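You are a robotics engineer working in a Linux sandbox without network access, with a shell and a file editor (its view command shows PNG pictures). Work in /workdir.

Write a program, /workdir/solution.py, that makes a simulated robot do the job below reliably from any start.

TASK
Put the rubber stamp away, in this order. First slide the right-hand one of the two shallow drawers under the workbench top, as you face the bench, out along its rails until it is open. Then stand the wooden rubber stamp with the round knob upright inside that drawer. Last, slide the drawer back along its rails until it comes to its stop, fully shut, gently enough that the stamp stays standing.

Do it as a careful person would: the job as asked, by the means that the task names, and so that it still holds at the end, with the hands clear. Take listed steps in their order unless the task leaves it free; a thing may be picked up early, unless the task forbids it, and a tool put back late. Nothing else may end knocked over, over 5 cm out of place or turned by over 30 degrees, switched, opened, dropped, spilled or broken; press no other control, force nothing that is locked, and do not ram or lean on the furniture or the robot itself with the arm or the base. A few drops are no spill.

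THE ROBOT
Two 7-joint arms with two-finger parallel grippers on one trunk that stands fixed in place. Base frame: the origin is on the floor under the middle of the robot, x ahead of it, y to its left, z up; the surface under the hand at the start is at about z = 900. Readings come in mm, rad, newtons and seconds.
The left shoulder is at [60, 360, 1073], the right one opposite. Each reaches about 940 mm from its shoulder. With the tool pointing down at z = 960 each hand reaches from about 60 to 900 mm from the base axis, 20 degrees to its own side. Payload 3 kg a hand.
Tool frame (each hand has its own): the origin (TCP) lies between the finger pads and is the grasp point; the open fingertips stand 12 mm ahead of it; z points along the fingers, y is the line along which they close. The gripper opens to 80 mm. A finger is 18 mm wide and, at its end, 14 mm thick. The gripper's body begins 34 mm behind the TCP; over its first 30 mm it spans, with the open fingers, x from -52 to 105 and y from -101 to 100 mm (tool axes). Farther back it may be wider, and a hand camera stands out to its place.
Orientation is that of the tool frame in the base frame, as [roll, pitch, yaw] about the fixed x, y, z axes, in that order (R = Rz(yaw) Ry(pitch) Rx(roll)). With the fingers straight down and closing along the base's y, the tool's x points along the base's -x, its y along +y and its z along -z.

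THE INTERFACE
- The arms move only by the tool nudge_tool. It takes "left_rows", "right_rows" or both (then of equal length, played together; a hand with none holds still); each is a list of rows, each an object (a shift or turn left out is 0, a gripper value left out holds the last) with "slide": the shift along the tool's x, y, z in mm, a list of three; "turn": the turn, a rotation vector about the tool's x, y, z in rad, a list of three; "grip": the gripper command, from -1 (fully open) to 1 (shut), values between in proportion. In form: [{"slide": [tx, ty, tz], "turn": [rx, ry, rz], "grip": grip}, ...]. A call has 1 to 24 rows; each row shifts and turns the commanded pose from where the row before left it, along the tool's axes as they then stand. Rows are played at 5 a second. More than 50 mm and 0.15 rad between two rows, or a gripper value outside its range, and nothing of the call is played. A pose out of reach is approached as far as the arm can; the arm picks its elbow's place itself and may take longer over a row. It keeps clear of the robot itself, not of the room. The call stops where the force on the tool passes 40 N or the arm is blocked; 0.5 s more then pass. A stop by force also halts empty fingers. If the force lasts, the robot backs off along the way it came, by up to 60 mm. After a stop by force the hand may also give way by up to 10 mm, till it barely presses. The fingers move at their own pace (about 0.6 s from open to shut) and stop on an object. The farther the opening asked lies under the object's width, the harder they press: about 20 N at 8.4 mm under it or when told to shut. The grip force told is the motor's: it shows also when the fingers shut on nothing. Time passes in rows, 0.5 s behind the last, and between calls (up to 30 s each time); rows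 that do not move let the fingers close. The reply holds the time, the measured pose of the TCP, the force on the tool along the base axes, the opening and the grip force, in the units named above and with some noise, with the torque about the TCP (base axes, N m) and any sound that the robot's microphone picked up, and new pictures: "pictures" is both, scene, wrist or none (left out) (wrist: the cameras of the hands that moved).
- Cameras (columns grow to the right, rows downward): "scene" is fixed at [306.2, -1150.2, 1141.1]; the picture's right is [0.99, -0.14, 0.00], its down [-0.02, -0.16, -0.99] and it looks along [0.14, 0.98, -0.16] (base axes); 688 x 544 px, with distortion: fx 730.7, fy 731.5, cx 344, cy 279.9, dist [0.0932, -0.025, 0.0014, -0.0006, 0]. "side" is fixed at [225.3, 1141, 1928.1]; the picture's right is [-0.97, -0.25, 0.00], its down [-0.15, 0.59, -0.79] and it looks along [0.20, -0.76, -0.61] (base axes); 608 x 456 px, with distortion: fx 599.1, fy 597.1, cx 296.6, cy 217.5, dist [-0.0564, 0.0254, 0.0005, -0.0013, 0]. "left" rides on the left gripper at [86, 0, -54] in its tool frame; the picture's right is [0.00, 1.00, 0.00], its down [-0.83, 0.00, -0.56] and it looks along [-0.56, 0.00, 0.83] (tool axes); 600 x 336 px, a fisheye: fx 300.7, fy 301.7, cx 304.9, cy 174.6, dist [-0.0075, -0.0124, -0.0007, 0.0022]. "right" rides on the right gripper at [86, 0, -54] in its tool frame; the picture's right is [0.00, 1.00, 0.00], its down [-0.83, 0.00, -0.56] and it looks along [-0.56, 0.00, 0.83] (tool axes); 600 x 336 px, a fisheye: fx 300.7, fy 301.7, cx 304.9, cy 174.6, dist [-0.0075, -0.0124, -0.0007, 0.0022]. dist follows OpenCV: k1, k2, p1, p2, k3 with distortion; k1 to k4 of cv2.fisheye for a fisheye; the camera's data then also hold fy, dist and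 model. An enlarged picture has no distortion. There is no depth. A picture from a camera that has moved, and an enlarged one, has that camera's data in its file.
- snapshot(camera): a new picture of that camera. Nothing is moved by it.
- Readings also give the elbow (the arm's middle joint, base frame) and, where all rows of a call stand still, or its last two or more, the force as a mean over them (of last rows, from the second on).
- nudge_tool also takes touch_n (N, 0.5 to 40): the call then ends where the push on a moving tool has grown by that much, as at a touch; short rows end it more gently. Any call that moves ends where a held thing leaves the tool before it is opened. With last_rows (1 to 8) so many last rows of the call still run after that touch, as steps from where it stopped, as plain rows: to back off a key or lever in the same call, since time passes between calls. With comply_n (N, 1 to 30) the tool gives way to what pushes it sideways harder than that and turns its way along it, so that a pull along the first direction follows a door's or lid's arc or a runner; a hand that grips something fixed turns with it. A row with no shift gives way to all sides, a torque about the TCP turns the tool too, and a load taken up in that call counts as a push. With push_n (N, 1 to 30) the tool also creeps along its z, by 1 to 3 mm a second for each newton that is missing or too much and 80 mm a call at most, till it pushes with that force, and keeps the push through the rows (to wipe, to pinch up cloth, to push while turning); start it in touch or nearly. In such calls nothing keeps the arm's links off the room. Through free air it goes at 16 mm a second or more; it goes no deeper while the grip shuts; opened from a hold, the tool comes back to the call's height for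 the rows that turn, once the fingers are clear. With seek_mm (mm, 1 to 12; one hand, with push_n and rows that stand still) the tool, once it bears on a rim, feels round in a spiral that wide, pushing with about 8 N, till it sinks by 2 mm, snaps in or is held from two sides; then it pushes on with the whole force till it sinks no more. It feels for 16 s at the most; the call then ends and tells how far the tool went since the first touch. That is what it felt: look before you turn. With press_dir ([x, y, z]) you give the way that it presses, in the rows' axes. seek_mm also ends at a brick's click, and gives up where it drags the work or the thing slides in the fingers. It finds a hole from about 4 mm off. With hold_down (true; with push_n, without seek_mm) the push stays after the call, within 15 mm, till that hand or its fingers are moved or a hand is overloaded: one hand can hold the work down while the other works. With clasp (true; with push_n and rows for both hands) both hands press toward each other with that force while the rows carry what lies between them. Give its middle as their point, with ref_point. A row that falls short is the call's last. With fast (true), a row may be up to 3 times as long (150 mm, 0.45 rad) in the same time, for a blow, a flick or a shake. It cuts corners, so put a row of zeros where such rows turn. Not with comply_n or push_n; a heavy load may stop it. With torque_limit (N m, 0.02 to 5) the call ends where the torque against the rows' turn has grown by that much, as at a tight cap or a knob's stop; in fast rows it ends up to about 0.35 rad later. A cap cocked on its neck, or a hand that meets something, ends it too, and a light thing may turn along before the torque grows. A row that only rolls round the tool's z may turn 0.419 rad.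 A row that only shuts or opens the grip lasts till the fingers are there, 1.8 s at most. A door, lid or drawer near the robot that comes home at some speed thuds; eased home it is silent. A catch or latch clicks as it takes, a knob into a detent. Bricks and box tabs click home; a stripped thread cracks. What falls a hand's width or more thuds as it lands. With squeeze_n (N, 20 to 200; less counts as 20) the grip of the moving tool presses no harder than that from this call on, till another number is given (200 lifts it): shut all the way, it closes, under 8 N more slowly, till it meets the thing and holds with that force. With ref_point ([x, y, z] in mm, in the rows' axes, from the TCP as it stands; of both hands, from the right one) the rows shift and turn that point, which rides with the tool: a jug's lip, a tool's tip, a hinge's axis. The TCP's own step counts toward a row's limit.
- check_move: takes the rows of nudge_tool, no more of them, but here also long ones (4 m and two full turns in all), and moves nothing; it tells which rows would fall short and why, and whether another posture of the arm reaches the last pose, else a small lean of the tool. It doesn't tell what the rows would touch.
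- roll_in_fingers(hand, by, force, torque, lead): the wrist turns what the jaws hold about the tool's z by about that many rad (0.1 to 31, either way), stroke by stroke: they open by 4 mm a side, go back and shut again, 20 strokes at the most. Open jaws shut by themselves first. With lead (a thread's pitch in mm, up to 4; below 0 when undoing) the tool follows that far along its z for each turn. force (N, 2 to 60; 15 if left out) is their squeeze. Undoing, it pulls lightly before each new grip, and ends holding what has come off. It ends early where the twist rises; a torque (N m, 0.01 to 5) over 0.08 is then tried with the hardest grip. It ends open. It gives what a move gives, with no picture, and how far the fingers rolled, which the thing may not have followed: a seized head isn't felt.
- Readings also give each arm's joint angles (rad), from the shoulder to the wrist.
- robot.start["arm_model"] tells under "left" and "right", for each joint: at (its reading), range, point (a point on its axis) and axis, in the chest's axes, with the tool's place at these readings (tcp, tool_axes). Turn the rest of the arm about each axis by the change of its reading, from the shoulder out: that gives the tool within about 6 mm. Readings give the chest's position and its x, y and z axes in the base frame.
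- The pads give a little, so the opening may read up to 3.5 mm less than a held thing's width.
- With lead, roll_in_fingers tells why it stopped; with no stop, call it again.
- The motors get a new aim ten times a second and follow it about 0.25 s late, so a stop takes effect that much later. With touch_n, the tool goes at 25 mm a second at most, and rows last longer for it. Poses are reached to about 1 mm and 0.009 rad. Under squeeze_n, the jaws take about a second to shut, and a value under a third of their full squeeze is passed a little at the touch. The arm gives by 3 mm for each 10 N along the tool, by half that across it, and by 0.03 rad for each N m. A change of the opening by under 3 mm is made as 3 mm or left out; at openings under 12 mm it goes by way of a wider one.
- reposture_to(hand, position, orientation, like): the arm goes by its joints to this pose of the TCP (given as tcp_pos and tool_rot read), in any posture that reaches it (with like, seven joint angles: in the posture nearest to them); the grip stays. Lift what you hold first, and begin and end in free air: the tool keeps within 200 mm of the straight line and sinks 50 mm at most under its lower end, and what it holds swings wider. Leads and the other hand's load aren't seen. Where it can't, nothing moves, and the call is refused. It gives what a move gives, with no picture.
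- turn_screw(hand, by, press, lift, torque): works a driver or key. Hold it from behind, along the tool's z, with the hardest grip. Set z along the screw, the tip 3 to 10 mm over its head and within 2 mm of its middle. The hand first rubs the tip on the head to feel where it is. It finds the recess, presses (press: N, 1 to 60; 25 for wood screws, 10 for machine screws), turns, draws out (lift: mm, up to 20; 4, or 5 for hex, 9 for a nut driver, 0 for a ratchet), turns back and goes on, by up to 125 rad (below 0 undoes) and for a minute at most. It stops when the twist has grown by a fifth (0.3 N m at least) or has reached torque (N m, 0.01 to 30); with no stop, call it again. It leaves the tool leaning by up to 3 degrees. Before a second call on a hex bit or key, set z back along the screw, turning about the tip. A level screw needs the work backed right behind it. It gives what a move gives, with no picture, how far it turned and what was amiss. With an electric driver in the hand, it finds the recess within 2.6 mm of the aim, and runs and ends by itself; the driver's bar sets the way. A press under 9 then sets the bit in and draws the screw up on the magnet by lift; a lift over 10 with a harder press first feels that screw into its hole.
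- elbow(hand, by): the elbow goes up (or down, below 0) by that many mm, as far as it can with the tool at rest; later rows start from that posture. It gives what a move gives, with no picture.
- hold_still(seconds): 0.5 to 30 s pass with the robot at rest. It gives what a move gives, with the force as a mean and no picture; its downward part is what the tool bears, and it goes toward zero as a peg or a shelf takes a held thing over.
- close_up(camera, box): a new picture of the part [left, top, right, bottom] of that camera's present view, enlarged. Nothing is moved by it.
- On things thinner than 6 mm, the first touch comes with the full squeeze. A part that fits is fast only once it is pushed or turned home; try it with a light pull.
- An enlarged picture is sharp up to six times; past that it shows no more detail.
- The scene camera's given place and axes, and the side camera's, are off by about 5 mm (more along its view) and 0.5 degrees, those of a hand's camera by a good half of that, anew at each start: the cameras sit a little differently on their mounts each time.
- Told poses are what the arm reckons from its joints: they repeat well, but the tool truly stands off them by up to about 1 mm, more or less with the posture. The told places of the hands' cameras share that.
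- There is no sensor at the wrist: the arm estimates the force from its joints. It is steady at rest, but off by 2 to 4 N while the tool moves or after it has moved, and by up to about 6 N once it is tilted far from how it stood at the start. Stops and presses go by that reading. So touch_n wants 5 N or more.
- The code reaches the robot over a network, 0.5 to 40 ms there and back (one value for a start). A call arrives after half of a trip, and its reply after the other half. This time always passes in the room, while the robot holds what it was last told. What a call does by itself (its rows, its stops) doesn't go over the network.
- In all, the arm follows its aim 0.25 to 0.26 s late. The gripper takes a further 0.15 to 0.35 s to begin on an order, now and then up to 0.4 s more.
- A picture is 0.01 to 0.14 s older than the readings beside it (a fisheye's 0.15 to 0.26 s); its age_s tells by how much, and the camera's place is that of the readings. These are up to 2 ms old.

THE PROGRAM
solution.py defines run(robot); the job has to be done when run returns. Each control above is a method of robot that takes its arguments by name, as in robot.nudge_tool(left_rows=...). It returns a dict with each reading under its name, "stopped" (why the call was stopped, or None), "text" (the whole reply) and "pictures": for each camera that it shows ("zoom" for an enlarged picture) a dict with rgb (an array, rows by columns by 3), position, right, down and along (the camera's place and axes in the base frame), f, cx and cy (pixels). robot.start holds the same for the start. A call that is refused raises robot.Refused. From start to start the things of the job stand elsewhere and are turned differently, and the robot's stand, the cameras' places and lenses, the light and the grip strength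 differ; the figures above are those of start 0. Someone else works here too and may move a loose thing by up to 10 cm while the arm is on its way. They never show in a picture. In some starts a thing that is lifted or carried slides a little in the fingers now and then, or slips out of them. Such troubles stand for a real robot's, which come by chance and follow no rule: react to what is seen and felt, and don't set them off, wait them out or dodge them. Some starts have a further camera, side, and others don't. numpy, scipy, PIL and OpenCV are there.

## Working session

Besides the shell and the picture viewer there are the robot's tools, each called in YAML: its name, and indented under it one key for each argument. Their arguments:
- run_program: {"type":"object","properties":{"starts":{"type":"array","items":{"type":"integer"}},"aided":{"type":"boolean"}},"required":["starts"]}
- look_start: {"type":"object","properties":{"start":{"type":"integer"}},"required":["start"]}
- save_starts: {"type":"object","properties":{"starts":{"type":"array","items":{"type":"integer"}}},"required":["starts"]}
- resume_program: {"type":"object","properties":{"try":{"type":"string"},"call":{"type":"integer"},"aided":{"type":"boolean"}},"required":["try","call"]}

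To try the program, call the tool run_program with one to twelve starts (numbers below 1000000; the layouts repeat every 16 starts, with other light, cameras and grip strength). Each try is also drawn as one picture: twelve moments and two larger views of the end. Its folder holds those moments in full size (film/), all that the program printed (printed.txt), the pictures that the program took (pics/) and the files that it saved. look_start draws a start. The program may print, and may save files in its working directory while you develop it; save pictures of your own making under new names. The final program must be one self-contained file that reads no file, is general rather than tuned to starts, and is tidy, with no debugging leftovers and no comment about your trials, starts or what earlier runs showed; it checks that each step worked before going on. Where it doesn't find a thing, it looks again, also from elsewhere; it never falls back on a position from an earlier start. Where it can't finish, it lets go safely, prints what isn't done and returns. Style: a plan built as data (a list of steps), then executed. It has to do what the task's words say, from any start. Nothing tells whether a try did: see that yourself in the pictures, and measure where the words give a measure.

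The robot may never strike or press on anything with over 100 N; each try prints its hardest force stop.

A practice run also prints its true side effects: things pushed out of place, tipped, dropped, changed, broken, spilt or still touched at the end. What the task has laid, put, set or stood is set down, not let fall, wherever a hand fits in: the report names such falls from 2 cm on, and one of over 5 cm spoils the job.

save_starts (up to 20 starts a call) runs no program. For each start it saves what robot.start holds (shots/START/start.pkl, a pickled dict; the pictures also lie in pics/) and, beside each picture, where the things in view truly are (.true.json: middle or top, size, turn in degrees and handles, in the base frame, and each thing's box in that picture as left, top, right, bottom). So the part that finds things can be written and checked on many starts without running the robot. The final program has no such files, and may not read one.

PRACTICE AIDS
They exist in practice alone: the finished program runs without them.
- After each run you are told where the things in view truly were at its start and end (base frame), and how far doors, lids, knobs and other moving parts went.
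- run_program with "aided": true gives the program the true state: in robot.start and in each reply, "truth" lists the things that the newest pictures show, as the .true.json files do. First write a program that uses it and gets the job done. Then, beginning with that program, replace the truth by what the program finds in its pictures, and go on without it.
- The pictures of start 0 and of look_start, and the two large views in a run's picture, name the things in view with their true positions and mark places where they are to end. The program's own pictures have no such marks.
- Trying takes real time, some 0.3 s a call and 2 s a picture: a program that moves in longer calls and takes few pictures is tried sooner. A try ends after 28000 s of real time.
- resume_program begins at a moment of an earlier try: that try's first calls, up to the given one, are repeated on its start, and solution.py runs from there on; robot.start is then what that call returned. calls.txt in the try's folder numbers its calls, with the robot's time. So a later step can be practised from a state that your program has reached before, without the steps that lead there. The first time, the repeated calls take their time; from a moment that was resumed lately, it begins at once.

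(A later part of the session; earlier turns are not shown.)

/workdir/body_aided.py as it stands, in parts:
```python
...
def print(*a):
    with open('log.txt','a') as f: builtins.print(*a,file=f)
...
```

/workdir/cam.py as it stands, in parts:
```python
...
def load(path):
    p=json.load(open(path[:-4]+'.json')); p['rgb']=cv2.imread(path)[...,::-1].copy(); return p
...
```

```bash
cd /workdir && cat p_vision.py; cat p_dev.py; cat mk.sh
```

```text
# ---------------------------------------------------------------- vision

def wood_tint(tints):
    """The wood's colour in a picture: the colour cast that best explains its wood and its greys."""
    casts = grid(span(0.18, 0.012), span(0.18, 0.012))

    def support(colour):
        return np.log(np.exp(-((tints - (colour + casts)[:, None]) ** 2).sum(-1) / 0.05 ** 2).mean(1) + 0.01)

    return WOOD + casts[np.argmax(support(WOOD) + 0.6 * support(GREY) - (casts ** 2).sum(1) / 0.15 ** 2)]


class View:
    """A hand camera's picture: where its pixels look and what they seem to show."""

    def __init__(self, picture, tool_pos, tool_rot, opening, mount_error):
        self.axes = np.array([picture[key] for key in ("right", "down", "along")])
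        self.position = picture["position"] + mount_error @ self.axes
        self.focal = np.array([picture["f"], picture["fy"]])
        self.centre = np.array([picture["cx"], picture["cy"]])
        self.lens = [*picture["dist"][::-1], 1.0]
        self.tool_pos, self.tool_rot, self.opening = tool_pos, tool_rot, opening

        colour = np.log(cv2.GaussianBlur(picture["rgb"].astype(np.float32), (0, 0), 1.0) + 4)
        self.shade = colour.mean(-1)
        clear = cv2.circle(np.zeros(self.shade.shape, np.uint8), self.centre.astype(int).tolist(),
                           int(1.05 * picture["f"]), 1, -1)
        for finger in self.on_fingers(np.vstack([grid([-11, 11], [-2, 16], [-7, 13]), grid([-12, 12], [16, 34], [-34])])):
            cv2.fillConvexPoly(clear, cv2.convexHull(self.project(finger).astype(np.int32)), 0)
        self.clear = clear > 0

        tint = -np.diff(colour)
        tint -= wood_tint(tint[self.clear][::150])
        warmth = tint @ STAMP_OVER_WOOD / (STAMP_OVER_WOOD @ STAMP_OVER_WOOD)
        off_hue = np.abs(tint @ unit(STAMP_OVER_WOOD[::-1] * [1, -1]))
        self.wood = np.where(self.clear, np.clip(np.minimum(2 * warmth + 1.7, 2 - off_hue / 0.06), 0, 1), np.nan)
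        handle = np.minimum.reduce([4 * (warmth - 0.45), 4 - off_hue / (0.02 + 0.012 * np.abs(warmth)), 6 - 2 * warmth])
        rubber = 20 * np.minimum.reduce([tint[..., 0] - 0.22, 0.95 - tint[..., 0], 0.25 - np.abs(tint[..., 1] + 0.05)])
        gaudy = cv2.dilate(cv2.erode(np.uint8(tint[..., 1] > 0.38 + 0.7 * np.clip(tint[..., 0], 0, 0.4)), np.ones((3, 3))),
                           np.ones((7, 7)))
        self.stamp = np.where(gaudy, -1, np.clip(np.maximum(handle, rubber), -1, 1)) * self.clear

    def on_fingers(self, points):
        """Points given from a pad's face, in the base frame, for both fingers."""
        points = points + [0, self.opening / 2, 0]
        return self.tool_pos + np.array([points, points * [1, -1, 1]]) @ self.tool_rot.T

    def project(self, points):
        seen = (points - self.position) @ self.axes.T
        aside = np.linalg.norm(seen[..., :2], axis=-1, keepdims=True) + 1e-9
        angle = np.minimum(np.arctan2(aside, seen[..., 2:]), 1.5)
        return self.centre + self.focal * seen[..., :2] / aside * angle * np.polyval(self.lens, angle ** 2)

    def hit(self, pixel, height):
        """Where a pixel's ray meets a level plane."""
        flat = (pixel - self.centre) / self.focal
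        angle = bent = np.linalg.norm(flat) + 1e-9
        for _ in range(6):
            angle = bent / np.polyval(self.lens, angle ** 2)
        ray = np.append(flat / bent * np.sin(angle), np.cos(angle)) @ self.axes
        return self.position + ray * (height - self.position[2]) / min(ray[2], -1e-3)

    @staticmethod
    def read(image, pixels):
        return map_coordinates(image, [pixels[..., 1], pixels[..., 0]], order=1, cval=np.nan)

    def sample(self, image, points):
        return self.read(image, self.project(points))


def mean_seen(values, axis):
    """The mean of the values that are not NaN, or 0."""
    return np.nansum(values, axis) / np.maximum(np.isfinite(values).sum(axis), 1)


def fit_mount_error(view):
    """How far the camera sits from its told place, from where it sees the dark finger pads."""
    corners = view.on_fingers(PAD_OUTLINE)[:, :, None]
    rim = corners + np.linspace(0.12, 0.88, 6)[:, None] * (np.roll(corners, -1, 1) - corners)
    pixels = view.project(rim)
    outward = unit(pixels[:, :, -1:] - pixels[:, :, :1])[..., ::-1] * [1, -1]
    outward *= np.sign(((pixels - pixels.mean((1, 2), keepdims=True)) * outward).sum((2, 3), keepdims=True))

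    def contrast(errors):
        edge = view.project(rim - (errors @ view.axes)[..., None, None, None, :])
        step = view.read(view.shade, edge + 1.5 * outward) - view.read(view.shade, edge - 1.5 * outward)
        return mean_seen(np.tanh(2 * step), (-1, -2, -3))

    errors = grid(span(7, 0.7), span(7, 0.7), span(12, 3))
    error, quality = climb(contrast, errors[contrast(errors).argmax()], np.array([0.5, 0.5, 2]))
    return error if quality > 0.55 else None


def fit_outline(views):
    """The bench, by the strip of wood along its front that all views agree on, and if its right end was seen."""
    cell, middle, margin, nearest = 10.0, 200, 6, 20
    plane = grid(span(cell * middle, cell), span(cell * middle, cell), [TOP_Z - TOP_THICKNESS / 2])
    wood = np.fmin.reduce([view.sample(view.wood, plane) for view in views]).reshape(2 * middle + 1, -1)
    votes = np.nan_to_num(wood - 0.5).astype(np.float32)
    strip = np.full((margin + 14, margin + int(TOP_LENGTH / cell)), -1, np.float32)
    strip[margin:, margin:] = 1
    fits = []
    for yaw in span(np.radians(110), np.radians(2)):
        turned = cv2.warpAffine(votes, cv2.getRotationMatrix2D((middle, middle), -np.degrees(yaw), 1), votes.shape)
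        _, match, _, (left, ahead) = cv2.minMaxLoc(cv2.matchTemplate(turned[middle + nearest:], strip, cv2.TM_CCORR))
        fits.append((match / strip.size, yaw, (ahead + nearest + margin) * cell, (left - middle + margin) * cell))
    match, yaw, ahead, left = max(fits)
    require(match > 0.1, "no workbench top is in view")
    bench = Bench(np.zeros(3), yaw)
    bench.bar = bench.at(ahead + TOP_OVERHANG, left + BAR_FROM_END, TOP_Z - BAR_BELOW_TOP)
    beyond = bench.place(grid([20, 60, 100], -BAR_FROM_END - np.array([40, 80]), [BAR_BELOW_TOP]))
    return bench, (np.fmin.reduce([view.sample(view.wood, beyond) for view in views]) < 0.5).mean() > 0.6


def fit_edge(view, bench):
    """Turn and shift the bench's frame onto the top's lower front edge."""
    def moved(change):
        return Bench(bench.at(change[0]), bench.yaw + change[1])

    def contrast(change):
        edge = moved(change).place(grid([-TOP_OVERHANG], span(460, 10), [BAR_BELOW_TOP - TOP_THICKNESS]))
        across = np.array([1.5, 4, 8])[:, None, None] * bench.inward
        return np.nan_to_num(view.sample(view.wood, edge + across) - view.sample(view.wood, edge - across)).mean()

    change, quality = climb(contrast, max(grid(span(60, 4), span(0.1, 0.01)), key=contrast), np.array([2, 0.005]))
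    require(quality > 0.3, "the top's front edge is not where it seemed to be")
    return moved(change)


def fit_handle(views, bench, reach):
    """The middle of the handle's bar, by the glints of its bow; reach bounds the search along the bench's axes."""
    bow = np.array([[inward, side * left, 0.0] for side in (1, -1) for inward, left in HALF_BOW])
    glints = []
    for view in views:
        blur = 0.3 * BAR_RADIUS * view.focal[0] / np.linalg.norm(bench.bar - view.position)
        shade = np.log(np.exp(view.shade) + 15)
        ridges = np.abs(cv2.GaussianBlur(shade, (0, 0), 1.5) - shade)
        glints.append(np.where(view.clear, np.log(cv2.GaussianBlur(ridges, (0, 0), blur) + 0.004), np.nan))

    def contrast(shifts):
        points = bench.place(bow + shifts[..., None, :])
        total = 0
        for view, glint in zip(views, glints):
            aside = 2.2 * BAR_RADIUS * unit(np.cross(bench.bar - view.position, bench.axes[:, 1]))
            beside = np.fmax(view.sample(glint, points + aside), view.sample(glint, points - aside))
            total = total + np.nan_to_num(view.sample(glint, points) - beside).mean(-1)
        return total / len(views)

    shifts = grid(*(span(length, 2) for length in reach))
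    scores = contrast(shifts)
    return bench.place(shifts[scores.argmax()]), scores.max()


class Sighting:
    """A patch of the stamp's colours in a view, taken to lie on a surface at the given height."""

    def __init__(self, view, middle, area, surface):
        self.view, self.middle, self.area, self.surface = view, middle, area, surface
        self.spot = view.hit(middle, surface + 25)
        scale = view.focal[0] / np.linalg.norm(self.spot - view.position)
        self.size = area / scale ** 2
        self.corner, end = np.maximum(middle - 85 * scale, 0).astype(int), (middle + 85 * scale).astype(int)
        self.evidence = view.stamp[self.corner[1]:end[1], self.corner[0]:end[0]]

    def match(self, stamp):
        """Pixels that a pose explains less those it wrongly covers, and the pixels it should explain."""
        pixels = (16 * (self.view.project(stamp.outline) - self.corner)).astype(np.int32)
        block, neck, knob = np.split(pixels, np.cumsum([len(part) for part in STAMP_PARTS[:-1]]))
        cover, label = np.zeros((2, *self.evidence.shape), np.uint8)
        for part in (block, neck, knob):
            cv2.fillConvexPoly(cover, cv2.convexHull(part), 255, cv2.LINE_AA, 4)
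        facing = (self.view.position - stamp.knob) @ stamp.rot[:, 1]
        if abs(facing) > BLOCK[1]:
            cv2.fillConvexPoly(label, cv2.convexHull(block[BLOCK_CORNERS[:, 1] * facing > 0]), 255, cv2.LINE_AA, 4)
        weight = (cover - 0.9 * label * (self.evidence < 0)) / 255
        return (weight * self.evidence).sum(), weight.sum()

    def quality(self, stamp):
        """Near 1 where the pose covers just the patch."""
        explained, expected = self.match(stamp)
        return explained / max(expected, self.area)

    def fit(self, rest):
        """The best pose among those that rest in the given way."""
        def score(place):
            return self.match(Stamp.resting(*place, rest, self.surface))[0] / self.area

        def centred(yaw, below_knob):
            stamp = Stamp.resting(0, 0, yaw, rest, self.surface)
            middle = stamp.knob - below_knob * stamp.rot[:, 2]
            return np.append((self.view.hit(self.middle, middle[2]) - middle)[:2], yaw)

        starts = sorted((centred(*guess) for guess in grid(np.arange(12) * np.pi / 6, [8, 30, 52])), key=score)
        place, _ = max((climb(score, start, np.array([4, 4, 0.2])) for start in starts[-3:]), key=lambda fit: fit[1])
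        return Stamp.resting(*place, rest, self.surface)


def sightings(view, bench):
    """The patches in a view that could be the stamp, on the top or in the drawer."""
    coloured = cv2.morphologyEx((view.stamp > 0).astype(np.uint8), cv2.MORPH_OPEN, np.ones((3, 3)))
    _, _, stats, middles = cv2.connectedComponentsWithStats(coloured)
    for middle, area in zip(middles[1:], stats[1:, cv2.CC_STAT_AREA]):
        for surface, holds in ((bench.top_z, bench.on_top), (bench.floor_z, bench.in_drawer)):
            if area > 60 and view.position[2] > surface + 50:
                sighting = Sighting(view, middle, area, surface)
                if holds(sighting.spot) and 400 < sighting.size < 5000:
                    yield sighting


@dataclass
class Find:
    """A pose of the stamp and the sighting that it rests on."""
    stamp: Stamp
    sighting: Sighting

    @property
    def quality(self):
        return self.sighting.quality(self.stamp)


def fit_stamp(view, bench):
    """The stamp as a view shows it, resting on the top or in the drawer; None if it is not there."""
    finds = [Find(sighting.fit(rest), sighting) for sighting in sightings(view, bench) for rest in STAMP_RESTS]
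    return max((find for find in finds if find.quality > 0.45), key=lambda find: find.quality, default=None)


def fit_propped(near, far):
    """Free a resting pose from its surface where two views agree on a better one, as on top of a flat thing."""
    def moved(change):
        return Stamp(near.stamp.knob + change[:3], Rotation.from_rotvec(change[3:]).as_matrix() @ near.stamp.rot)

    def agreement(change):
        return near.sighting.quality(moved(change)) + far.sighting.quality(moved(change))

    toward_camera = np.append(unit(near.sighting.view.position - near.stamp.knob), np.zeros(3))
    change, agreed = max((climb(agreement, toward_camera * by, np.array([4, 4, 4, 0.15, 0.15, 0.15]))
                          for by in (0, 15, 35)), key=lambda fit: fit[1])
    return Find(moved(change), near.sighting) if agreed > near.quality + far.quality + 0.1 else near


# ---- development logging
import builtins, traceback
def dlog(*a):
    with open('log.txt','a') as f: builtins.print(*a,file=f)
class Spy:
    def __init__(s,r): s.r=r; s.start=r.start; s.Refused=r.Refused; s.n=0; s.truth={}; s.checks=0; s.note(r.start)
    def note(s,rep):
        for t in rep.get('truth',[]) or []:
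            for k in ('stamp','drawer'):
                if k in t['name']: s.truth[k]=t
    def __getattr__(s,name):
        def call(**k):
            s.n+=1
            try: rep=getattr(s.r,name)(**k)
            except s.r.Refused as e: dlog('   refused',name,str(e)[:200]); raise
            if name=='snapshot': s.truth.pop('stamp',None)
            s.note(rep)
            if name=='check_move':
                s.checks+=1
                if 'fall short' in rep['text']: dlog('     check:',list(k)[0][0],len(list(k.values())[0]),rep['text'][:130].replace('\n',' '))
            if name in('nudge_tool','reposture_to'):
                n=k.get('hand') or ('left' if 'left_rows' in k else 'right')
                extra=[x[:120] for x in rep['text'].split('\n') if not x.startswith(('left_','right_','clock','chest','stops so')) and 'joints allow' not in x]
                dlog(f"    . {s.n} {name[:5]} {n[0]} t={rep['clock']} p={rep[n+'_tcp_pos']} F={rep[n+'_contact_force']} w={rep[n+'_gripper_width']} g={rep[n+'_grasp_force']} q={np.round(rep[n+'_joint angles'],1).tolist()}",extra or '')
            return rep
        return call
_run=run; _attempt=attempt; _fit_stamp=fit_stamp; _plan_move=plan_move; _fit_propped=fit_propped
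R1=lambda x:np.round(x,1).tolist()
def desc(st): return f"mid={R1(st.knob-23*st.rot[:,2])} tilt={np.degrees(np.arccos(np.clip(st.rot[2,2],-1,1))):.0f}"
def fit_stamp(view,bench):
    f=_fit_stamp(view,bench); t=SPY.truth.get('stamp')
    dlog('  fit',SPY.n,f and f"{desc(f.stamp)} q={f.quality:.2f}",'| true',t and (t['centre'],t['tilt']),t and f and f"err={R1((f.stamp.knob-23*f.stamp.rot[:,2]-t['centre'])@view.tool_rot)}"); return f
def fit_propped(a,b):
    f=_fit_propped(a,b)
    if f is not a: dlog('  PROPPED',desc(f.stamp),round(f.quality,2))
    return f
def plan_move(*a):
    c=SPY.checks; m=_plan_move(*a); g,p=m.grasp,m.carry[-1]
    dlog(f"  plan {m.hand.name} grasp yaw={g.yaw:.2f} lean={g.lean:.2f} -> {R1(a[2].local(p.pos))} yaw={p.yaw:.2f} lean={p.lean:.2f} height={m.carry[1].pos[2]:.0f} upright={m.outcome.upright} checks={SPY.checks-c}"); return m
def attempt(robot,action,job):
    n=SPY.n; r=_attempt(robot,action,job); b=job.bench
    dlog(action.__name__,f'[{n}-{SPY.n}]',r and 'FAILED '+r[:150] or 'ok',b and action.__name__ not in('find_stamp','pick_up','set_down','check_stamp','let_go') and f"bar={R1(b.bar)} yaw={np.degrees(b.yaw):.2f} slid={b.slid:.1f}" or '')
    return r
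def run(robot):
    global SPY
    SPY=Spy(robot); _run(SPY)
cd /workdir; cat p_head.py p_vision.py p_motion.py p_job.py "$@" > solution.py; python -c "import ast;ast.parse(open('solution.py').read())"; python -m pyflakes solution.py 2>/dev/null | head
```

```bash
cd /workdir && grep -v "^    \. " runs/010_start19/log.txt | cut -c1-220; echo; grep -n -i "force\|stop" runs/010_start19/log.txt | cut -c1-330
```

```text
find_bench [0-13] ok bar=[656.0, 88.0, 798.0] yaw=0.00 slid=0.0
find_handle [13-18] ok bar=[667.4, 94.1, 798.0] yaw=0.41 slid=0.0
measure_handle [18-31] ok bar=[663.6, 94.0, 798.0] yaw=0.41 slid=0.0
ease_off_catch [31-38] ok bar=[663.6, 94.0, 798.0] yaw=0.41 slid=108.8
pull_open [38-54] ok bar=[663.6, 94.0, 798.0] yaw=0.41 slid=413.8
  fit 58 mid=[669.0, 167.3, 939.0] tilt=0 q=0.90 | true ([673.0, 169.0, 939.0], 0) err=[3.8, -1.7, -1.4]
find_stamp [54-58] ok 
  plan left grasp yaw=-0.31 lean=0.00 -> [-130.0, 73.2, 11.0] yaw=-0.39 lean=0.00 height=1007 upright=True checks=2
  fit 63 mid=[671.6, 168.8, 939.0] tilt=0 q=0.94 | true ([673.0, 169.0, 939.0], 0) err=[1.3, -0.6, 0.0]
  fit 66 mid=[671.4, 168.9, 939.0] tilt=0 q=0.94 | true ([673.0, 169.0, 939.0], 0) err=[1.5, -0.6, -0.0]
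pick_up [58-71] ok 
set_down [71-76] ok 
  fit 83 mid=[530.7, 167.2, 786.0] tilt=0 q=0.86 | true ([533.0, 168.0, 786.0], 0) err=[2.3, -0.8, 0.2]
check_stamp [76-83] ok 
push_in [83-94] ok bar=[663.6, 94.0, 798.0] yaw=0.41 slid=112.9
ease_home [94-101] ok bar=[663.6, 94.0, 798.0] yaw=0.41 slid=0.0
check_shut [101-105] ok bar=[663.6, 94.0, 798.0] yaw=0.41 slid=0.0
park_hands [105-109] ok bar=[663.6, 94.0, 798.0] yaw=0.41 slid=0.0

20:    . 30 nudge l t=42.8 p=[644.9, 93.9, 798.3] F=[-4.0, 1.3, 0.5] w=0.0 g=35.5 q=[0.7, 0.8, -0.1, 2.1, -2.5, 1.3, -1.7] ['stopped in row 7 (left hand): the force on the tool changed by as much as was asked; the commanded pose now lies on the ']
38:    . 46 nudge l t=76.4 p=[248.3, 93.6, 799.0] F=[-0.2, 1.0, 1.2] w=11.7 g=45.3 q=[0.9, 0.1, 0.2, 2.8, -1.8, 0.7, -1.9] ['stopped in row 5 (left hand): the force on the tool changed by as much as was asked; the commanded pose now lies on the ']
40:    . 48 nudge l t=78.5 p=[248.0, 93.5, 799.0] F=[2.4, 1.1, 0.6] w=11.5 g=45.5 q=[0.9, 0.1, 0.2, 2.8, -1.8, 0.7, -1.9] ['stopped in row 4 (left hand): the force on the tool passed its limit at 40 N (the readings are from after the stop); the']
63:    . 75 nudge l t=115.1 p=[533.5, 166.4, 826.7] F=[1.7, 1.9, 0.9] w=25.3 g=44.7 q=[0.4, 0.3, -0.0, 2.4, 0.0, 0.4, -0.0] ['stopped in row 4 (left hand): the force on the tool changed by as much as was asked; the commanded pose now lies on the ']
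89:    . 100 nudge l t=160.5 p=[662.3, 93.0, 798.5] F=[-3.5, 1.9, 5.5] w=11.3 g=44.5 q=[0.7, 0.8, -0.1, 2.0, -2.5, 1.3, -1.7] ['heard: click', 'stopped in row 18 (left hand): the force on the tool changed by as much as was asked; the commanded pose now lies on the']
94:    . 104 nudge l t=166.9 p=[644.8, 93.8, 797.9] F=[-3.4, 2.2, 0.2] w=0.0 g=32.5 q=[0.7, 0.8, -0.1, 2.1, -2.5, 1.3, -1.7] ['stopped in row 8 (left hand): the force on the tool changed by as much as was asked; the commanded pose now lies on the ']
```

```bash
cd /workdir && grep -v "^    \. " runs/010_start29/log.txt | grep -v "check:" | cut -c1-220; echo; grep -n -i "left the\|stop" runs/010_start29/log.txt | cut -c1-330; cat runs/010_start29/printed.txt
```

```text
find_bench [0-13] ok bar=[656.0, 38.0, 798.0] yaw=0.00 slid=0.0
find_handle [13-18] ok bar=[668.7, 38.0, 798.0] yaw=-0.28 slid=0.0
measure_handle [18-31] ok bar=[664.0, 40.0, 798.0] yaw=-0.28 slid=0.0
ease_off_catch [31-38] ok bar=[664.0, 40.0, 798.0] yaw=-0.28 slid=108.0
pull_open [38-54] ok bar=[664.0, 40.0, 798.0] yaw=-0.28 slid=414.7
  fit 58 mid=[912.7, 272.6, 939.0] tilt=0 q=0.73 | true ([917.0, 277.0, 939.0], 0) err=[4.1, -4.4, -1.5]
find_stamp [54-58] ok 
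  plan left grasp yaw=-0.10 lean=0.69 -> [-130.0, 150.0, 11.0] yaw=0.78 lean=0.69 height=1007 upright=True checks=2
  fit 63 mid=[913.3, 277.5, 939.0] tilt=0 q=0.89 | true ([917.0, 277.0, 939.0], 0) err=[2.9, 0.1, -2.4]
  fit 66 mid=[912.7, 277.7, 939.0] tilt=0 q=0.85 | true ([917.0, 277.0, 939.0], 0) err=[3.3, 0.2, -2.7]
pick_up [58-71] ok 
set_down [71-75] FAILED the left hand stopped in row 8 (left hand): the held thing left the tool; the commanded pose is now the measured one 
let_go [75-76] ok 
  fit 83 mid=[489.1, 117.1, 762.6] tilt=91 q=0.82 | true ([488.0, 116.0, 763.0], 89) err=[-1.2, 1.1, 0.3]
find_stamp [76-83] ok 
  plan left grasp yaw=0.97 lean=0.00 -> [-130.0, 57.2, 13.2] yaw=-1.58 lean=-1.44 height=1007 upright=True checks=2
  fit 88 mid=[490.1, 118.8, 762.6] tilt=91 q=0.92 | true ([488.0, 116.0, 763.0], 89) err=[-3.5, -0.2, 0.4]
  fit 91 mid=[489.6, 119.1, 762.6] tilt=91 q=0.93 | true ([488.0, 116.0, 763.0], 89) err=[-3.5, 0.4, 0.4]
pick_up [83-96] ok 
set_down [96-97] FAILED the left hand stopped in row 10 (left hand): the held thing left the tool; the commanded pose is now the measured one 
let_go [97-98] ok 
  fit 105 mid=[515.9, 172.0, 762.6] tilt=91 q=0.66 | true ([516.0, 173.0, 763.0], 89) err=[0.1, -1.0, 0.4]
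  fit 109 mid=[517.2, 172.2, 762.6] tilt=91 q=0.60 | true ([516.0, 173.0, 763.0], 89) err=[-1.2, -0.8, 0.3]
  fit 113 mid=[515.3, 172.6, 762.6] tilt=91 q=0.66 | true ([516.0, 173.0, 763.0], 89) err=[0.6, -0.4, 0.5]
find_stamp [98-113] ok 
  plan left grasp yaw=-2.17 lean=0.00 -> [-130.0, 150.0, 13.2] yaw=-1.58 lean=-1.44 height=854 upright=True checks=3
  fit 120 mid=[514.1, 172.5, 762.6] tilt=91 q=0.86 | true ([516.0, 173.0, 763.0], 89) err=[-1.5, -1.3, 0.4]
  fit 123 mid=[514.1, 172.5, 762.6] tilt=91 q=0.88 | true ([516.0, 173.0, 763.0], 89) err=[-1.5, -1.3, 0.4]
pick_up [113-128] ok 
set_down [128-129] FAILED the left hand stopped in row 7 (left hand): the held thing left the tool; the commanded pose is now the measured one 
let_go [129-130] ok 
  fit 137 mid=[527.5, 180.8, 762.6] tilt=91 q=0.65 | true ([529.0, 183.0, 763.0], 89) err=[1.5, -2.2, 0.5]
  fit 141 mid=[526.7, 179.7, 762.6] tilt=91 q=0.64 | true ([529.0, 183.0, 763.0], 89) err=[2.2, -3.3, 0.6]
find_stamp [130-141] ok 
  plan left grasp yaw=-2.06 lean=0.00 -> [-130.0, 150.0, 13.2] yaw=-1.58 lean=-1.44 height=854 upright=True checks=3
  fit 147 mid=[526.9, 181.8, 762.6] tilt=91 q=0.87 | true ([529.0, 183.0, 763.0], 89) err=[-2.1, -1.3, 0.4]
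  fit 150 mid=[560.4, 229.0, 762.6] tilt=91 q=0.89 | true ([562.0, 230.0, 763.0], 89) err=[-1.6, -1.0, 0.4]
  plan left grasp yaw=-2.04 lean=-0.70 -> [-186.4, 150.0, -32.8] yaw=-0.79 lean=-0.70 height=854 upright=False checks=3
  fit 160 mid=[560.0, 228.9, 762.6] tilt=91 q=0.81 | true ([562.0, 230.0, 763.0], 89) err=[-1.7, -1.3, -0.9]
  fit 163 mid=[559.5, 228.0, 762.6] tilt=91 q=0.76 | true ([562.0, 230.0, 763.0], 89) err=[-2.5, -1.4, -1.6]
pick_up [141-168] ok 
set_down [168-173] ok 
  fit 180 mid=[492.7, 176.2, 762.6] tilt=91 q=0.70 | true ([491.0, 179.0, 763.0], 89) err=[-1.7, -2.8, 0.2]
  fit 184 mid=[493.0, 175.8, 762.6] tilt=91 q=0.73 | true ([491.0, 179.0, 763.0], 89) err=[-2.0, -3.2, 0.2]
check_stamp [173-184] FAILED the stamp does not stand in the drawer yet 
let_go [184-185] ok 
  fit 189 mid=[493.0, 176.3, 762.6] tilt=91 q=0.67 | true ([491.0, 179.0, 763.0], 89) err=[-2.1, -2.7, 0.2]
  fit 193 mid=[493.0, 176.1, 762.6] tilt=91 q=0.72 | true ([491.0, 179.0, 763.0], 89) err=[-2.0, -2.9, 0.2]
find_stamp [185-193] ok 
  plan left grasp yaw=-0.76 lean=0.00 -> [-130.0, 150.0, 13.2] yaw=-1.58 lean=-1.44 height=854 upright=True checks=2
  fit 198 mid=[492.4, 177.6, 762.6] tilt=91 q=0.90 | true ([491.0, 179.0, 763.0], 89) err=[-2.0, -0.1, 0.4]
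  fit 201 mid=[492.4, 177.6, 762.6] tilt=91 q=0.93 | true ([491.0, 179.0, 763.0], 89) err=[-2.0, -0.1, 0.4]
pick_up [193-206] ok 
set_down [206-211] ok 
  fit 218 mid=[532.6, 186.9, 786.0] tilt=0 q=0.76 | true ([534.0, 187.0, 786.0], 0) err=[1.4, -0.1, 0.1]
check_stamp [211-218] ok 
push_in [218-229] ok bar=[664.0, 40.0, 798.0] yaw=-0.28 slid=112.2
ease_home [229-236] ok bar=[664.0, 40.0, 798.0] yaw=-0.28 slid=0.5
check_shut [236-240] ok bar=[664.0, 40.0, 798.0] yaw=-0.28 slid=0.0
park_hands [240-244] ok bar=[664.0, 40.0, 798.0] yaw=-0.28 slid=0.0

20:    . 30 nudge l t=43.8 p=[645.3, 39.0, 797.7] F=[-0.7, -1.4, -1.9] w=0.0 g=28.6 q=[0.8, 0.8, -0.1, 2.0, -2.4, 1.3, -1.7] ['stopped in row 8 (left hand): the force on the tool changed by as much as was asked; the commanded pose now lies on the ']
38:    . 46 nudge l t=78.3 p=[247.6, 40.5, 799.9] F=[3.3, 0.4, -2.2] w=11.6 g=37.1 q=[1.0, 0.2, 0.2, 2.7, -1.7, 0.7, -1.9] ['stopped in row 4 (left hand): the force on the tool changed by as much as was asked; the commanded pose now lies on the ']
40:    . 48 nudge l t=80.8 p=[247.6, 40.4, 799.8] F=[0.2, 0.6, -2.1] w=11.6 g=36.6 q=[1.0, 0.2, 0.2, 2.7, -1.7, 0.7, -1.9] ['stopped in row 4 (left hand): the force on the tool changed by as much as was asked; the commanded pose now lies on the ']
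63:    . 75 nudge l t=119.6 p=[535.2, 190.6, 870.1] F=[0.4, 2.4, -0.1] w=0.0 g=29.0 q=[1.8, 0.9, -1.2, 2.5, 0.4, 0.3, 1.2] ['heard: thud', 'stopped in row 8 (left hand): the held thing left the tool; the commanded pose is now the measured one']
64:set_down [71-75] FAILED the left hand stopped in row 8 (left hand): the held thing left the tool; the commanded pose is now the measured one 
82:    . 97 nudge l t=147.7 p=[476.7, 100.3, 870.3] F=[1.0, 2.4, 0.5] w=0.0 g=29.0 q=[0.4, 0.2, 0.1, 2.4, -0.0, 0.5, 1.6] ['stopped in row 10 (left hand): the held thing left the tool; the commanded pose is now the measured one']
83:set_down [96-97] FAILED the left hand stopped in row 10 (left hand): the held thing left the tool; the commanded pose is now the measured one 
106:    . 129 nudge l t=183.2 p=[527.5, 191.2, 834.0] F=[0.5, 1.3, 0.8] w=0.0 g=28.7 q=[0.3, 0.3, -0.0, 2.4, 0.0, 0.4, -1.8] ['stopped in row 7 (left hand): the held thing left the tool; the commanded pose is now the measured one']
107:set_down [128-129] FAILED the left hand stopped in row 7 (left hand): the held thing left the tool; the commanded pose is now the measured one 
140:    . 172 nudge l t=239.9 p=[478.2, 190.9, 764.7] F=[-0.6, 5.2, 3.8] w=29.4 g=37.1 q=[0.5, 0.6, -0.0, 2.0, -0.2, 1.2, -0.2] ['stopped in row 8 (left hand): the force on the tool changed by as much as was asked; the commanded pose now lies on the ']
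170:    . 210 nudge l t=282.5 p=[534.4, 190.9, 809.2] F=[-1.9, 3.1, 3.4] w=30.0 g=36.9 q=[0.8, 0.9, -0.1, 1.7, -0.9, 1.7, -0.4] ['stopped in row 9 (left hand): the force on the tool changed by as much as was asked; the commanded pose now lies on the ']
196:    . 235 nudge l t=329.8 p=[661.0, 40.4, 798.7] F=[-0.4, 0.5, -0.7] w=11.2 g=36.6 q=[0.8, 0.9, -0.1, 1.9, -2.4, 1.3, -1.7] ['heard: click', 'stopped in row 18 (left hand): the force on the tool changed by as much as was asked; the commanded pose now lies on the']
201:    . 239 nudge l t=336.0 p=[645.5, 39.6, 798.2] F=[0.2, -1.5, -1.9] w=0.0 g=27.7 q=[0.8, 0.8, -0.1, 2.0, -2.4, 1.3, -1.7] ['stopped in row 8 (left hand): the force on the tool changed by as much as was asked; the commanded pose now lies on the ']
Could not set the stamp down: the left hand stopped in row 8 (left hand): the held thing left the tool; the commanded pose is now the measured one.
Could not set the stamp down: the left hand stopped in row 10 (left hand): the held thing left the tool; the commanded pose is now the measured one.
Could not set the stamp down: the left hand stopped in row 7 (left hand): the held thing left the tool; the commanded pose is now the measured one.
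Could not see that the stamp stands in the drawer: the stamp does not stand in the drawer yet.
The stamp stands in the drawer and the drawer is shut.
```

```bash
cd /workdir && sed -n 52,64p runs/010_start29/log.txt | cut -c1-260; echo ...; sed -n 74,83p runs/010_start29/log.txt | cut -c1-260; echo ...; sed -n 98,107p runs/010_start29/log.txt | cut -c1-260; ls runs/010_start29 runs/010_start29/film; sed -n 34,44p runs/010_start19/log.txt | cut -c1-260
```

```text
    . 61 nudge l t=100.7 p=[844.3, 279.7, 1046.5] F=[0.9, 2.3, -3.9] w=79.8 g=0.1 q=[0.3, 0.5, -0.2, 1.7, 0.3, 0.3, -0.2] 
  fit 63 mid=[913.3, 277.5, 939.0] tilt=0 q=0.89 | true ([917.0, 277.0, 939.0], 0) err=[2.9, 0.1, -2.4]
    . 64 nudge l t=103.4 p=[875.7, 281.8, 1009.4] F=[0.2, 0.6, -1.1] w=79.8 g=0.1 q=[0.3, 0.7, -0.2, 1.5, 0.3, 0.3, -0.2] 
  fit 66 mid=[912.7, 277.7, 939.0] tilt=0 q=0.85 | true ([917.0, 277.0, 939.0], 0) err=[3.3, 0.2, -2.7]
    . 67 nudge l t=106.2 p=[888.1, 280.3, 993.0] F=[-1.3, 1.2, -2.2] w=79.8 g=0.0 q=[0.3, 0.7, -0.2, 1.4, 0.3, 0.3, -0.2] 
    . 68 nudge l t=108.8 p=[913.1, 278.0, 961.9] F=[-1.5, 0.7, -1.9] w=79.8 g=0.0 q=[0.2, 0.9, -0.2, 1.3, 0.3, 0.3, -0.2] 
    . 71 nudge l t=111.9 p=[913.1, 277.9, 962.1] F=[-1.1, 1.4, -1.8] w=29.5 g=37.3 q=[0.2, 0.9, -0.2, 1.3, 0.3, 0.3, -0.2] 
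pick_up [58-71] ok 
    . 72 nudge l t=113.3 p=[913.0, 277.9, 1006.6] F=[0.0, 1.0, -2.9] w=29.5 g=37.1 q=[0.3, 0.8, -0.2, 1.3, 0.3, 0.4, -0.2] 
    . 73 nudge l t=117.0 p=[534.6, 193.0, 1007.9] F=[-0.3, 2.2, -1.1] w=29.5 g=36.9 q=[2.2, 0.8, -1.7, 2.5, 0.3, 0.6, 1.1] 
    . 74 nudge l t=117.7 p=[534.3, 189.9, 1006.8] F=[-1.1, 1.8, -1.4] w=29.5 g=37.3 q=[2.2, 0.8, -1.7, 2.5, 0.3, 0.6, 1.1] 
    . 75 nudge l t=119.6 p=[535.2, 190.6, 870.1] F=[0.4, 2.4, -0.1] w=0.0 g=29.0 q=[1.8, 0.9, -1.2, 2.5, 0.4, 0.3, 1.2] ['heard: thud', 'stopped in row 8 (left hand): the held thing left the tool; the commanded pose is now the measured one']
set_down [71-75] FAILED the left hand stopped in row 8 (left hand): the held thing left the tool; the commanded pose is now the measured one 
...
    . 86 nudge l t=134.3 p=[475.4, 97.9, 877.1] F=[-0.4, 0.8, 0.4] w=79.8 g=0.0 q=[0.4, 0.2, 0.1, 2.4, -0.1, 0.5, 1.6] 
  fit 88 mid=[490.1, 118.8, 762.6] tilt=91 q=0.92 | true ([488.0, 116.0, 763.0], 89) err=[-3.5, -0.2, 0.4]
    . 89 nudge l t=137.1 p=[476.7, 100.0, 825.6] F=[0.0, 2.4, 0.6] w=79.8 g=0.1 q=[0.4, 0.3, 0.1, 2.4, -0.1, 0.4, 1.6] 
  fit 91 mid=[489.6, 119.1, 762.6] tilt=91 q=0.93 | true ([488.0, 116.0, 763.0], 89) err=[-3.5, 0.4, 0.4]
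    . 92 nudge l t=139.6 p=[477.1, 100.0, 806.0] F=[-1.9, 1.2, -1.9] w=79.8 g=0.1 q=[0.4, 0.4, 0.1, 2.4, -0.1, 0.4, 1.6] 
    . 93 nudge l t=142.1 p=[477.0, 99.5, 765.9] F=[1.8, 5.2, 2.1] w=79.8 g=0.0 q=[0.5, 0.5, 0.1, 2.4, -0.1, 0.3, 1.6] 
    . 96 nudge l t=145.5 p=[477.1, 99.7, 765.9] F=[2.2, 5.1, 1.9] w=29.8 g=37.3 q=[0.5, 0.5, 0.1, 2.4, -0.1, 0.3, 1.6] 
pick_up [83-96] ok 
    . 97 nudge l t=147.7 p=[476.7, 100.3, 870.3] F=[1.0, 2.4, 0.5] w=0.0 g=29.0 q=[0.4, 0.2, 0.1, 2.4, -0.0, 0.5, 1.6] ['stopped in row 10 (left hand): the held thing left the tool; the commanded pose is now the measured one']
set_down [96-97] FAILED the left hand stopped in row 10 (left hand): the held thing left the tool; the commanded pose is now the measured one 
...
    . 118 nudge l t=170.2 p=[527.9, 190.7, 875.3] F=[-0.8, 3.7, -0.2] w=79.9 g=0.1 q=[0.3, 0.2, 0.0, 2.4, -0.0, 0.5, -1.8] 
  fit 120 mid=[514.1, 172.5, 762.6] tilt=91 q=0.86 | true ([516.0, 173.0, 763.0], 89) err=[-1.5, -1.3, 0.4]
    . 121 nudge l t=172.9 p=[527.9, 192.0, 825.2] F=[0.3, 2.8, -1.2] w=79.9 g=0.1 q=[0.4, 0.3, -0.0, 2.4, 0.0, 0.4, -1.8] 
  fit 123 mid=[514.1, 172.5, 762.6] tilt=91 q=0.88 | true ([516.0, 173.0, 763.0], 89) err=[-1.5, -1.3, 0.4]
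    . 124 nudge l t=175.6 p=[526.8, 191.8, 806.2] F=[0.0, 1.2, -0.2] w=79.9 g=0.0 q=[0.4, 0.4, -0.0, 2.4, 0.0, 0.4, -1.8] 
    . 125 nudge l t=178.4 p=[526.2, 191.7, 767.0] F=[-0.7, 3.0, -1.1] w=79.9 g=0.1 q=[0.4, 0.5, -0.0, 2.4, 0.0, 0.3, -1.8] 
    . 128 nudge l t=181.6 p=[526.2, 191.7, 767.1] F=[-0.8, 2.9, -1.1] w=29.8 g=37.5 q=[0.4, 0.5, -0.0, 2.4, 0.0, 0.3, -1.8] 
pick_up [113-128] ok 
    . 129 nudge l t=183.2 p=[527.5, 191.2, 834.0] F=[0.5, 1.3, 0.8] w=0.0 g=28.7 q=[0.3, 0.3, -0.0, 2.4, 0.0, 0.4, -1.8] ['stopped in row 7 (left hand): the held thing left the tool; the commanded pose is now the measured one']
set_down [128-129] FAILED the left hand stopped in row 7 (left hand): the held thing left the tool; the commanded pose is now the measured one 
runs/010_start29:
calls.txt
film
film.png
log.txt
pics
printed.txt
solution.py

runs/010_start29/film:
00_0s.png
01_23s.png
02_40s.png
03_63s.png
04_83s.png
05_112s.png
06_134s.png
07_169s.png
08_202s.png
09_251s.png
10_296s.png
11_351s.png
    . 42 nudge l t=64.2 p=[482.2, 93.2, 799.0] F=[6.3, 0.0, 1.6] w=11.7 g=44.9 q=[0.6, 0.4, -0.0, 2.4, -2.2, 0.5, -2.0] 
    . 43 nudge l t=67.8 p=[409.1, 93.3, 799.1] F=[7.1, 3.3, 2.0] w=11.7 g=45.6 q=[0.7, 0.3, 0.0, 2.6, -2.1, 0.6, -2.0] 
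    . 44 nudge l t=71.3 p=[335.7, 93.5, 798.9] F=[7.9, 4.4, 0.3] w=11.7 g=44.4 q=[0.8, 0.2, 0.1, 2.7, -2.0, 0.6, -1.9] 
    . 45 nudge l t=74.8 p=[261.8, 93.7, 799.2] F=[6.5, 5.9, 1.1] w=11.7 g=44.9 q=[0.9, 0.2, 0.2, 2.8, -1.8, 0.7, -1.9] 
    . 46 nudge l t=76.4 p=[248.3, 93.6, 799.0] F=[-0.2, 1.0, 1.2] w=11.7 g=45.3 q=[0.9, 0.1, 0.2, 2.8, -1.8, 0.7, -1.9] ['stopped in row 5 (left hand): the force on the tool changed by as much as was asked; the commanded pose now lies on the ']
    . 47 nudge l t=77.4 p=[251.7, 93.6, 799.1] F=[-6.3, 0.9, -0.3] w=11.7 g=45.5 q=[0.9, 0.1, 0.2, 2.8, -1.8, 0.7, -1.9] 
    . 48 nudge l t=78.5 p=[248.0, 93.5, 799.0] F=[2.4, 1.1, 0.6] w=11.5 g=45.5 q=[0.9, 0.1, 0.2, 2.8, -1.8, 0.7, -1.9] ['stopped in row 4 (left hand): the force on the tool passed its limit at 40 N (the readings are from after the stop); the']
    . 49 nudge l t=79.3 p=[248.1, 93.5, 799.0] F=[-3.8, -0.2, 0.4] w=11.5 g=44.9 q=[0.9, 0.1, 0.2, 2.8, -1.8, 0.7, -1.9] 
    . 50 nudge l t=81.2 p=[248.1, 93.5, 799.0] F=[1.4, 0.8, 0.4] w=32.4 g=0.1 q=[0.9, 0.1, 0.2, 2.8, -1.8, 0.7, -1.9] 
    . 51 nudge l t=84.0 p=[496.0, 98.3, 1068.5] F=[-0.6, 0.4, -0.3] w=32.4 g=0.0 q=[0.7, -0.3, -0.2, 2.5, -1.1, 0.5, -3.2] 
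    . 52 nudge l t=84.7 p=[493.2, 92.2, 1068.1] F=[0.1, 1.2, 1.9] w=32.4 g=0.0 q=[0.7, -0.3, -0.2, 2.5, -1.1, 0.5, -3.2] 
```

```bash
cd /workdir && python - <<'E'
import json,glob,numpy as np
for s in range(16):
    th={}
    for f in glob.glob(f'shots/{s}/pics/*.true.json'):
        d=json.load(open(f))
        L=d if isinstance(d,list) else d.get('things',d)
        for t in L: th[t['name']]=t
    st=[t for n,t in th.items() if 'stamp' in n]
    c=np.array(st[0].get('centre')) if st else None
    out=[]
    for n,t in th.items():
        p=t.get('centre') or t.get('top')
        if p and 'stamp' not in n and p[2]>890 and c is not None:
            out.append(f"{n[:16]} d={np.linalg.norm((np.array(p)-c)[:2]):.0f} {t.get('size')}")
    print(s,c,'|'.join(out)[:260])
E
```

```text
0 [799. 105. 939.] desk fan vanes d=478 None|stock card d=146 [127.0, 76.0, 0.0]|boxed bulb d=535 [62.0, 62.0, 115.0]|desk fan speed d d=476 None|desk fan d=484 [268.0, 220.0, 399.0]|sponge d=220 None|front open carto d=457 None
1 [703.  91. 939.] stock card d=369 [127.0, 76.0, 0.0]|desk fan vanes d=390 None|desk fan speed d d=380 None|ink pad d=147 [110.0, 72.0, 14.0]|desk fan d=408 [268.0, 220.0, 399.0]|boxed bulb d=530 [62.0, 62.0, 115.0]|ink pad lid d=199 None|sponge d=226 None
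2 [660.  70. 939.] stock card d=182 [127.0, 76.0, 0.0]|boxed bulb d=611 [62.0, 62.0, 115.0]|desk fan vanes d=434 None|front open carto d=583 None|desk fan speed d d=423 None|desk fan d=454 [268.0, 220.0, 399.0]
3 [673. 169. 939.] stock card d=301 [127.0, 76.0, 0.0]|desk fan vanes d=495 None
4 [846. 276. 939.] stock card d=111 [127.0, 76.0, 0.0]|boxed bulb d=351 [62.0, 62.0, 115.0]|desk fan vanes d=549 None|desk fan speed d d=547 None
5 [725.  88. 939.] desk fan vanes d=399 None|desk fan speed d d=387 None|desk fan d=419 [268.0, 220.0, 399.0]|stock card d=373 [127.0, 76.0, 0.0]|sponge d=252 None|ink pad d=193 [110.0, 72.0, 14.0]
6 [704. 122. 939.] desk fan vanes d=355 None|desk fan d=369 [268.0, 220.0, 399.0]|desk fan speed d d=349 None|stock card d=237 [127.0, 76.0, 0.0]|boxed bulb d=660 [62.0, 62.0, 115.0]|sponge d=172 None|ink pad d=155 [110.0, 72.0, 14.0]|front open carto d=597 None
7 [698.  -8. 939.] desk fan vanes d=331 None|stock card d=471 [127.0, 76.0, 0.0]|desk fan speed d d=315 None|desk fan d=359 [268.0, 220.0, 399.0]|sponge d=271 None|boxed bulb d=633 [62.0, 62.0, 115.0]
8 [867. 366. 939.] stock card d=230 [127.0, 76.0, 0.0]|boxed bulb d=468 [62.0, 62.0, 115.0]|desk fan vanes d=590 None|desk fan speed d d=593 None|sponge d=296 None|desk fan d=586 [268.0, 220.0, 399.0]|front open carto d=334 None
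9 [809.  33. 939.] stock card d=441 [127.0, 76.0, 0.0]|desk fan vanes d=306 None|ink pad d=177 [110.0, 72.0, 14.0]|desk fan speed d d=303 None|desk fan d=314 [268.0, 220.0, 399.0]|ink pad lid d=187 None
10 [716.   8. 939.] desk fan vanes d=355 None|stock card d=402 [127.0, 76.0, 0.0]|desk fan speed d d=345 None|desk fan d=373 [268.0, 220.0, 399.0]|ink pad d=190 [110.0, 72.0, 14.0]|sponge d=206 None
11 [795. -70. 939.] desk fan vanes d=272 None|desk fan speed d d=262 None|stock card d=482 [127.0, 76.0, 0.0]|desk fan d=291 [268.0, 220.0, 399.0]|ink pad d=235 [110.0, 72.0, 14.0]
12 [757. -24. 939.] stock card d=386 [127.0, 76.0, 0.0]|boxed bulb d=549 [62.0, 62.0, 115.0]|ink pad d=247 [110.0, 72.0, 14.0]
13 [917. 277. 939.] stock card d=215 [127.0, 76.0, 0.0]|boxed bulb d=324 [62.0, 62.0, 115.0]
14 [864.  83. 939.] stock card d=394 [127.0, 76.0, 0.0]|desk fan vanes d=355 None|desk fan speed d d=353 None|desk fan d=362 [268.0, 220.0, 399.0]
15 [ 486. -561.  939.] stock card d=513 [127.0, 76.0, 0.0]|desk fan vanes d=270 None
```

```bash
cd /workdir && ls shots/1/pics shots/11/pics | head -30; cat sheet.py; python sheet.py v/a.jpg 2 1.0 shots/1/pics/*scene.png shots/11/pics/*scene.png
```

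```text
shots/1/pics:
000_left.json
000_left.png
000_left.true.json
000_right.json
000_right.png
000_right.true.json
000_scene.json
000_scene.png
000_scene.true.json
000_side.json
000_side.png
000_side.true.json

shots/11/pics:
000_left.json
000_left.png
000_left.true.json
000_right.json
000_right.png
000_right.true.json
000_scene.json
000_scene.png
000_scene.true.json
000_side.json
000_side.png
000_side.true.json
import sys,cv2,numpy as np
out=sys.argv[1]; n=int(sys.argv[2]); g=float(sys.argv[3]); fs=sys.argv[4:]
ims=[]
for f in fs:
    im=cv2.imread(f); im=(255*(im/255.)**g).astype(np.uint8)
    cv2.putText(im,'/'.join(f.replace('/pics','').split('/')[-2:]),(5,14),0,0.45,(0,255,255),1); ims.append(im)
H=max(i.shape[0] for i in ims); W=max(i.shape[1] for i in ims)
ims=[cv2.copyMakeBorder(i,0,H-i.shape[0],0,W-i.shape[1],0) for i in ims]
while len(ims)%n: ims.append(ims[0]*0)
cv2.imwrite(out,np.vstack([np.hstack(ims[i:i+n]) for i in range(0,len(ims),n)]))
```

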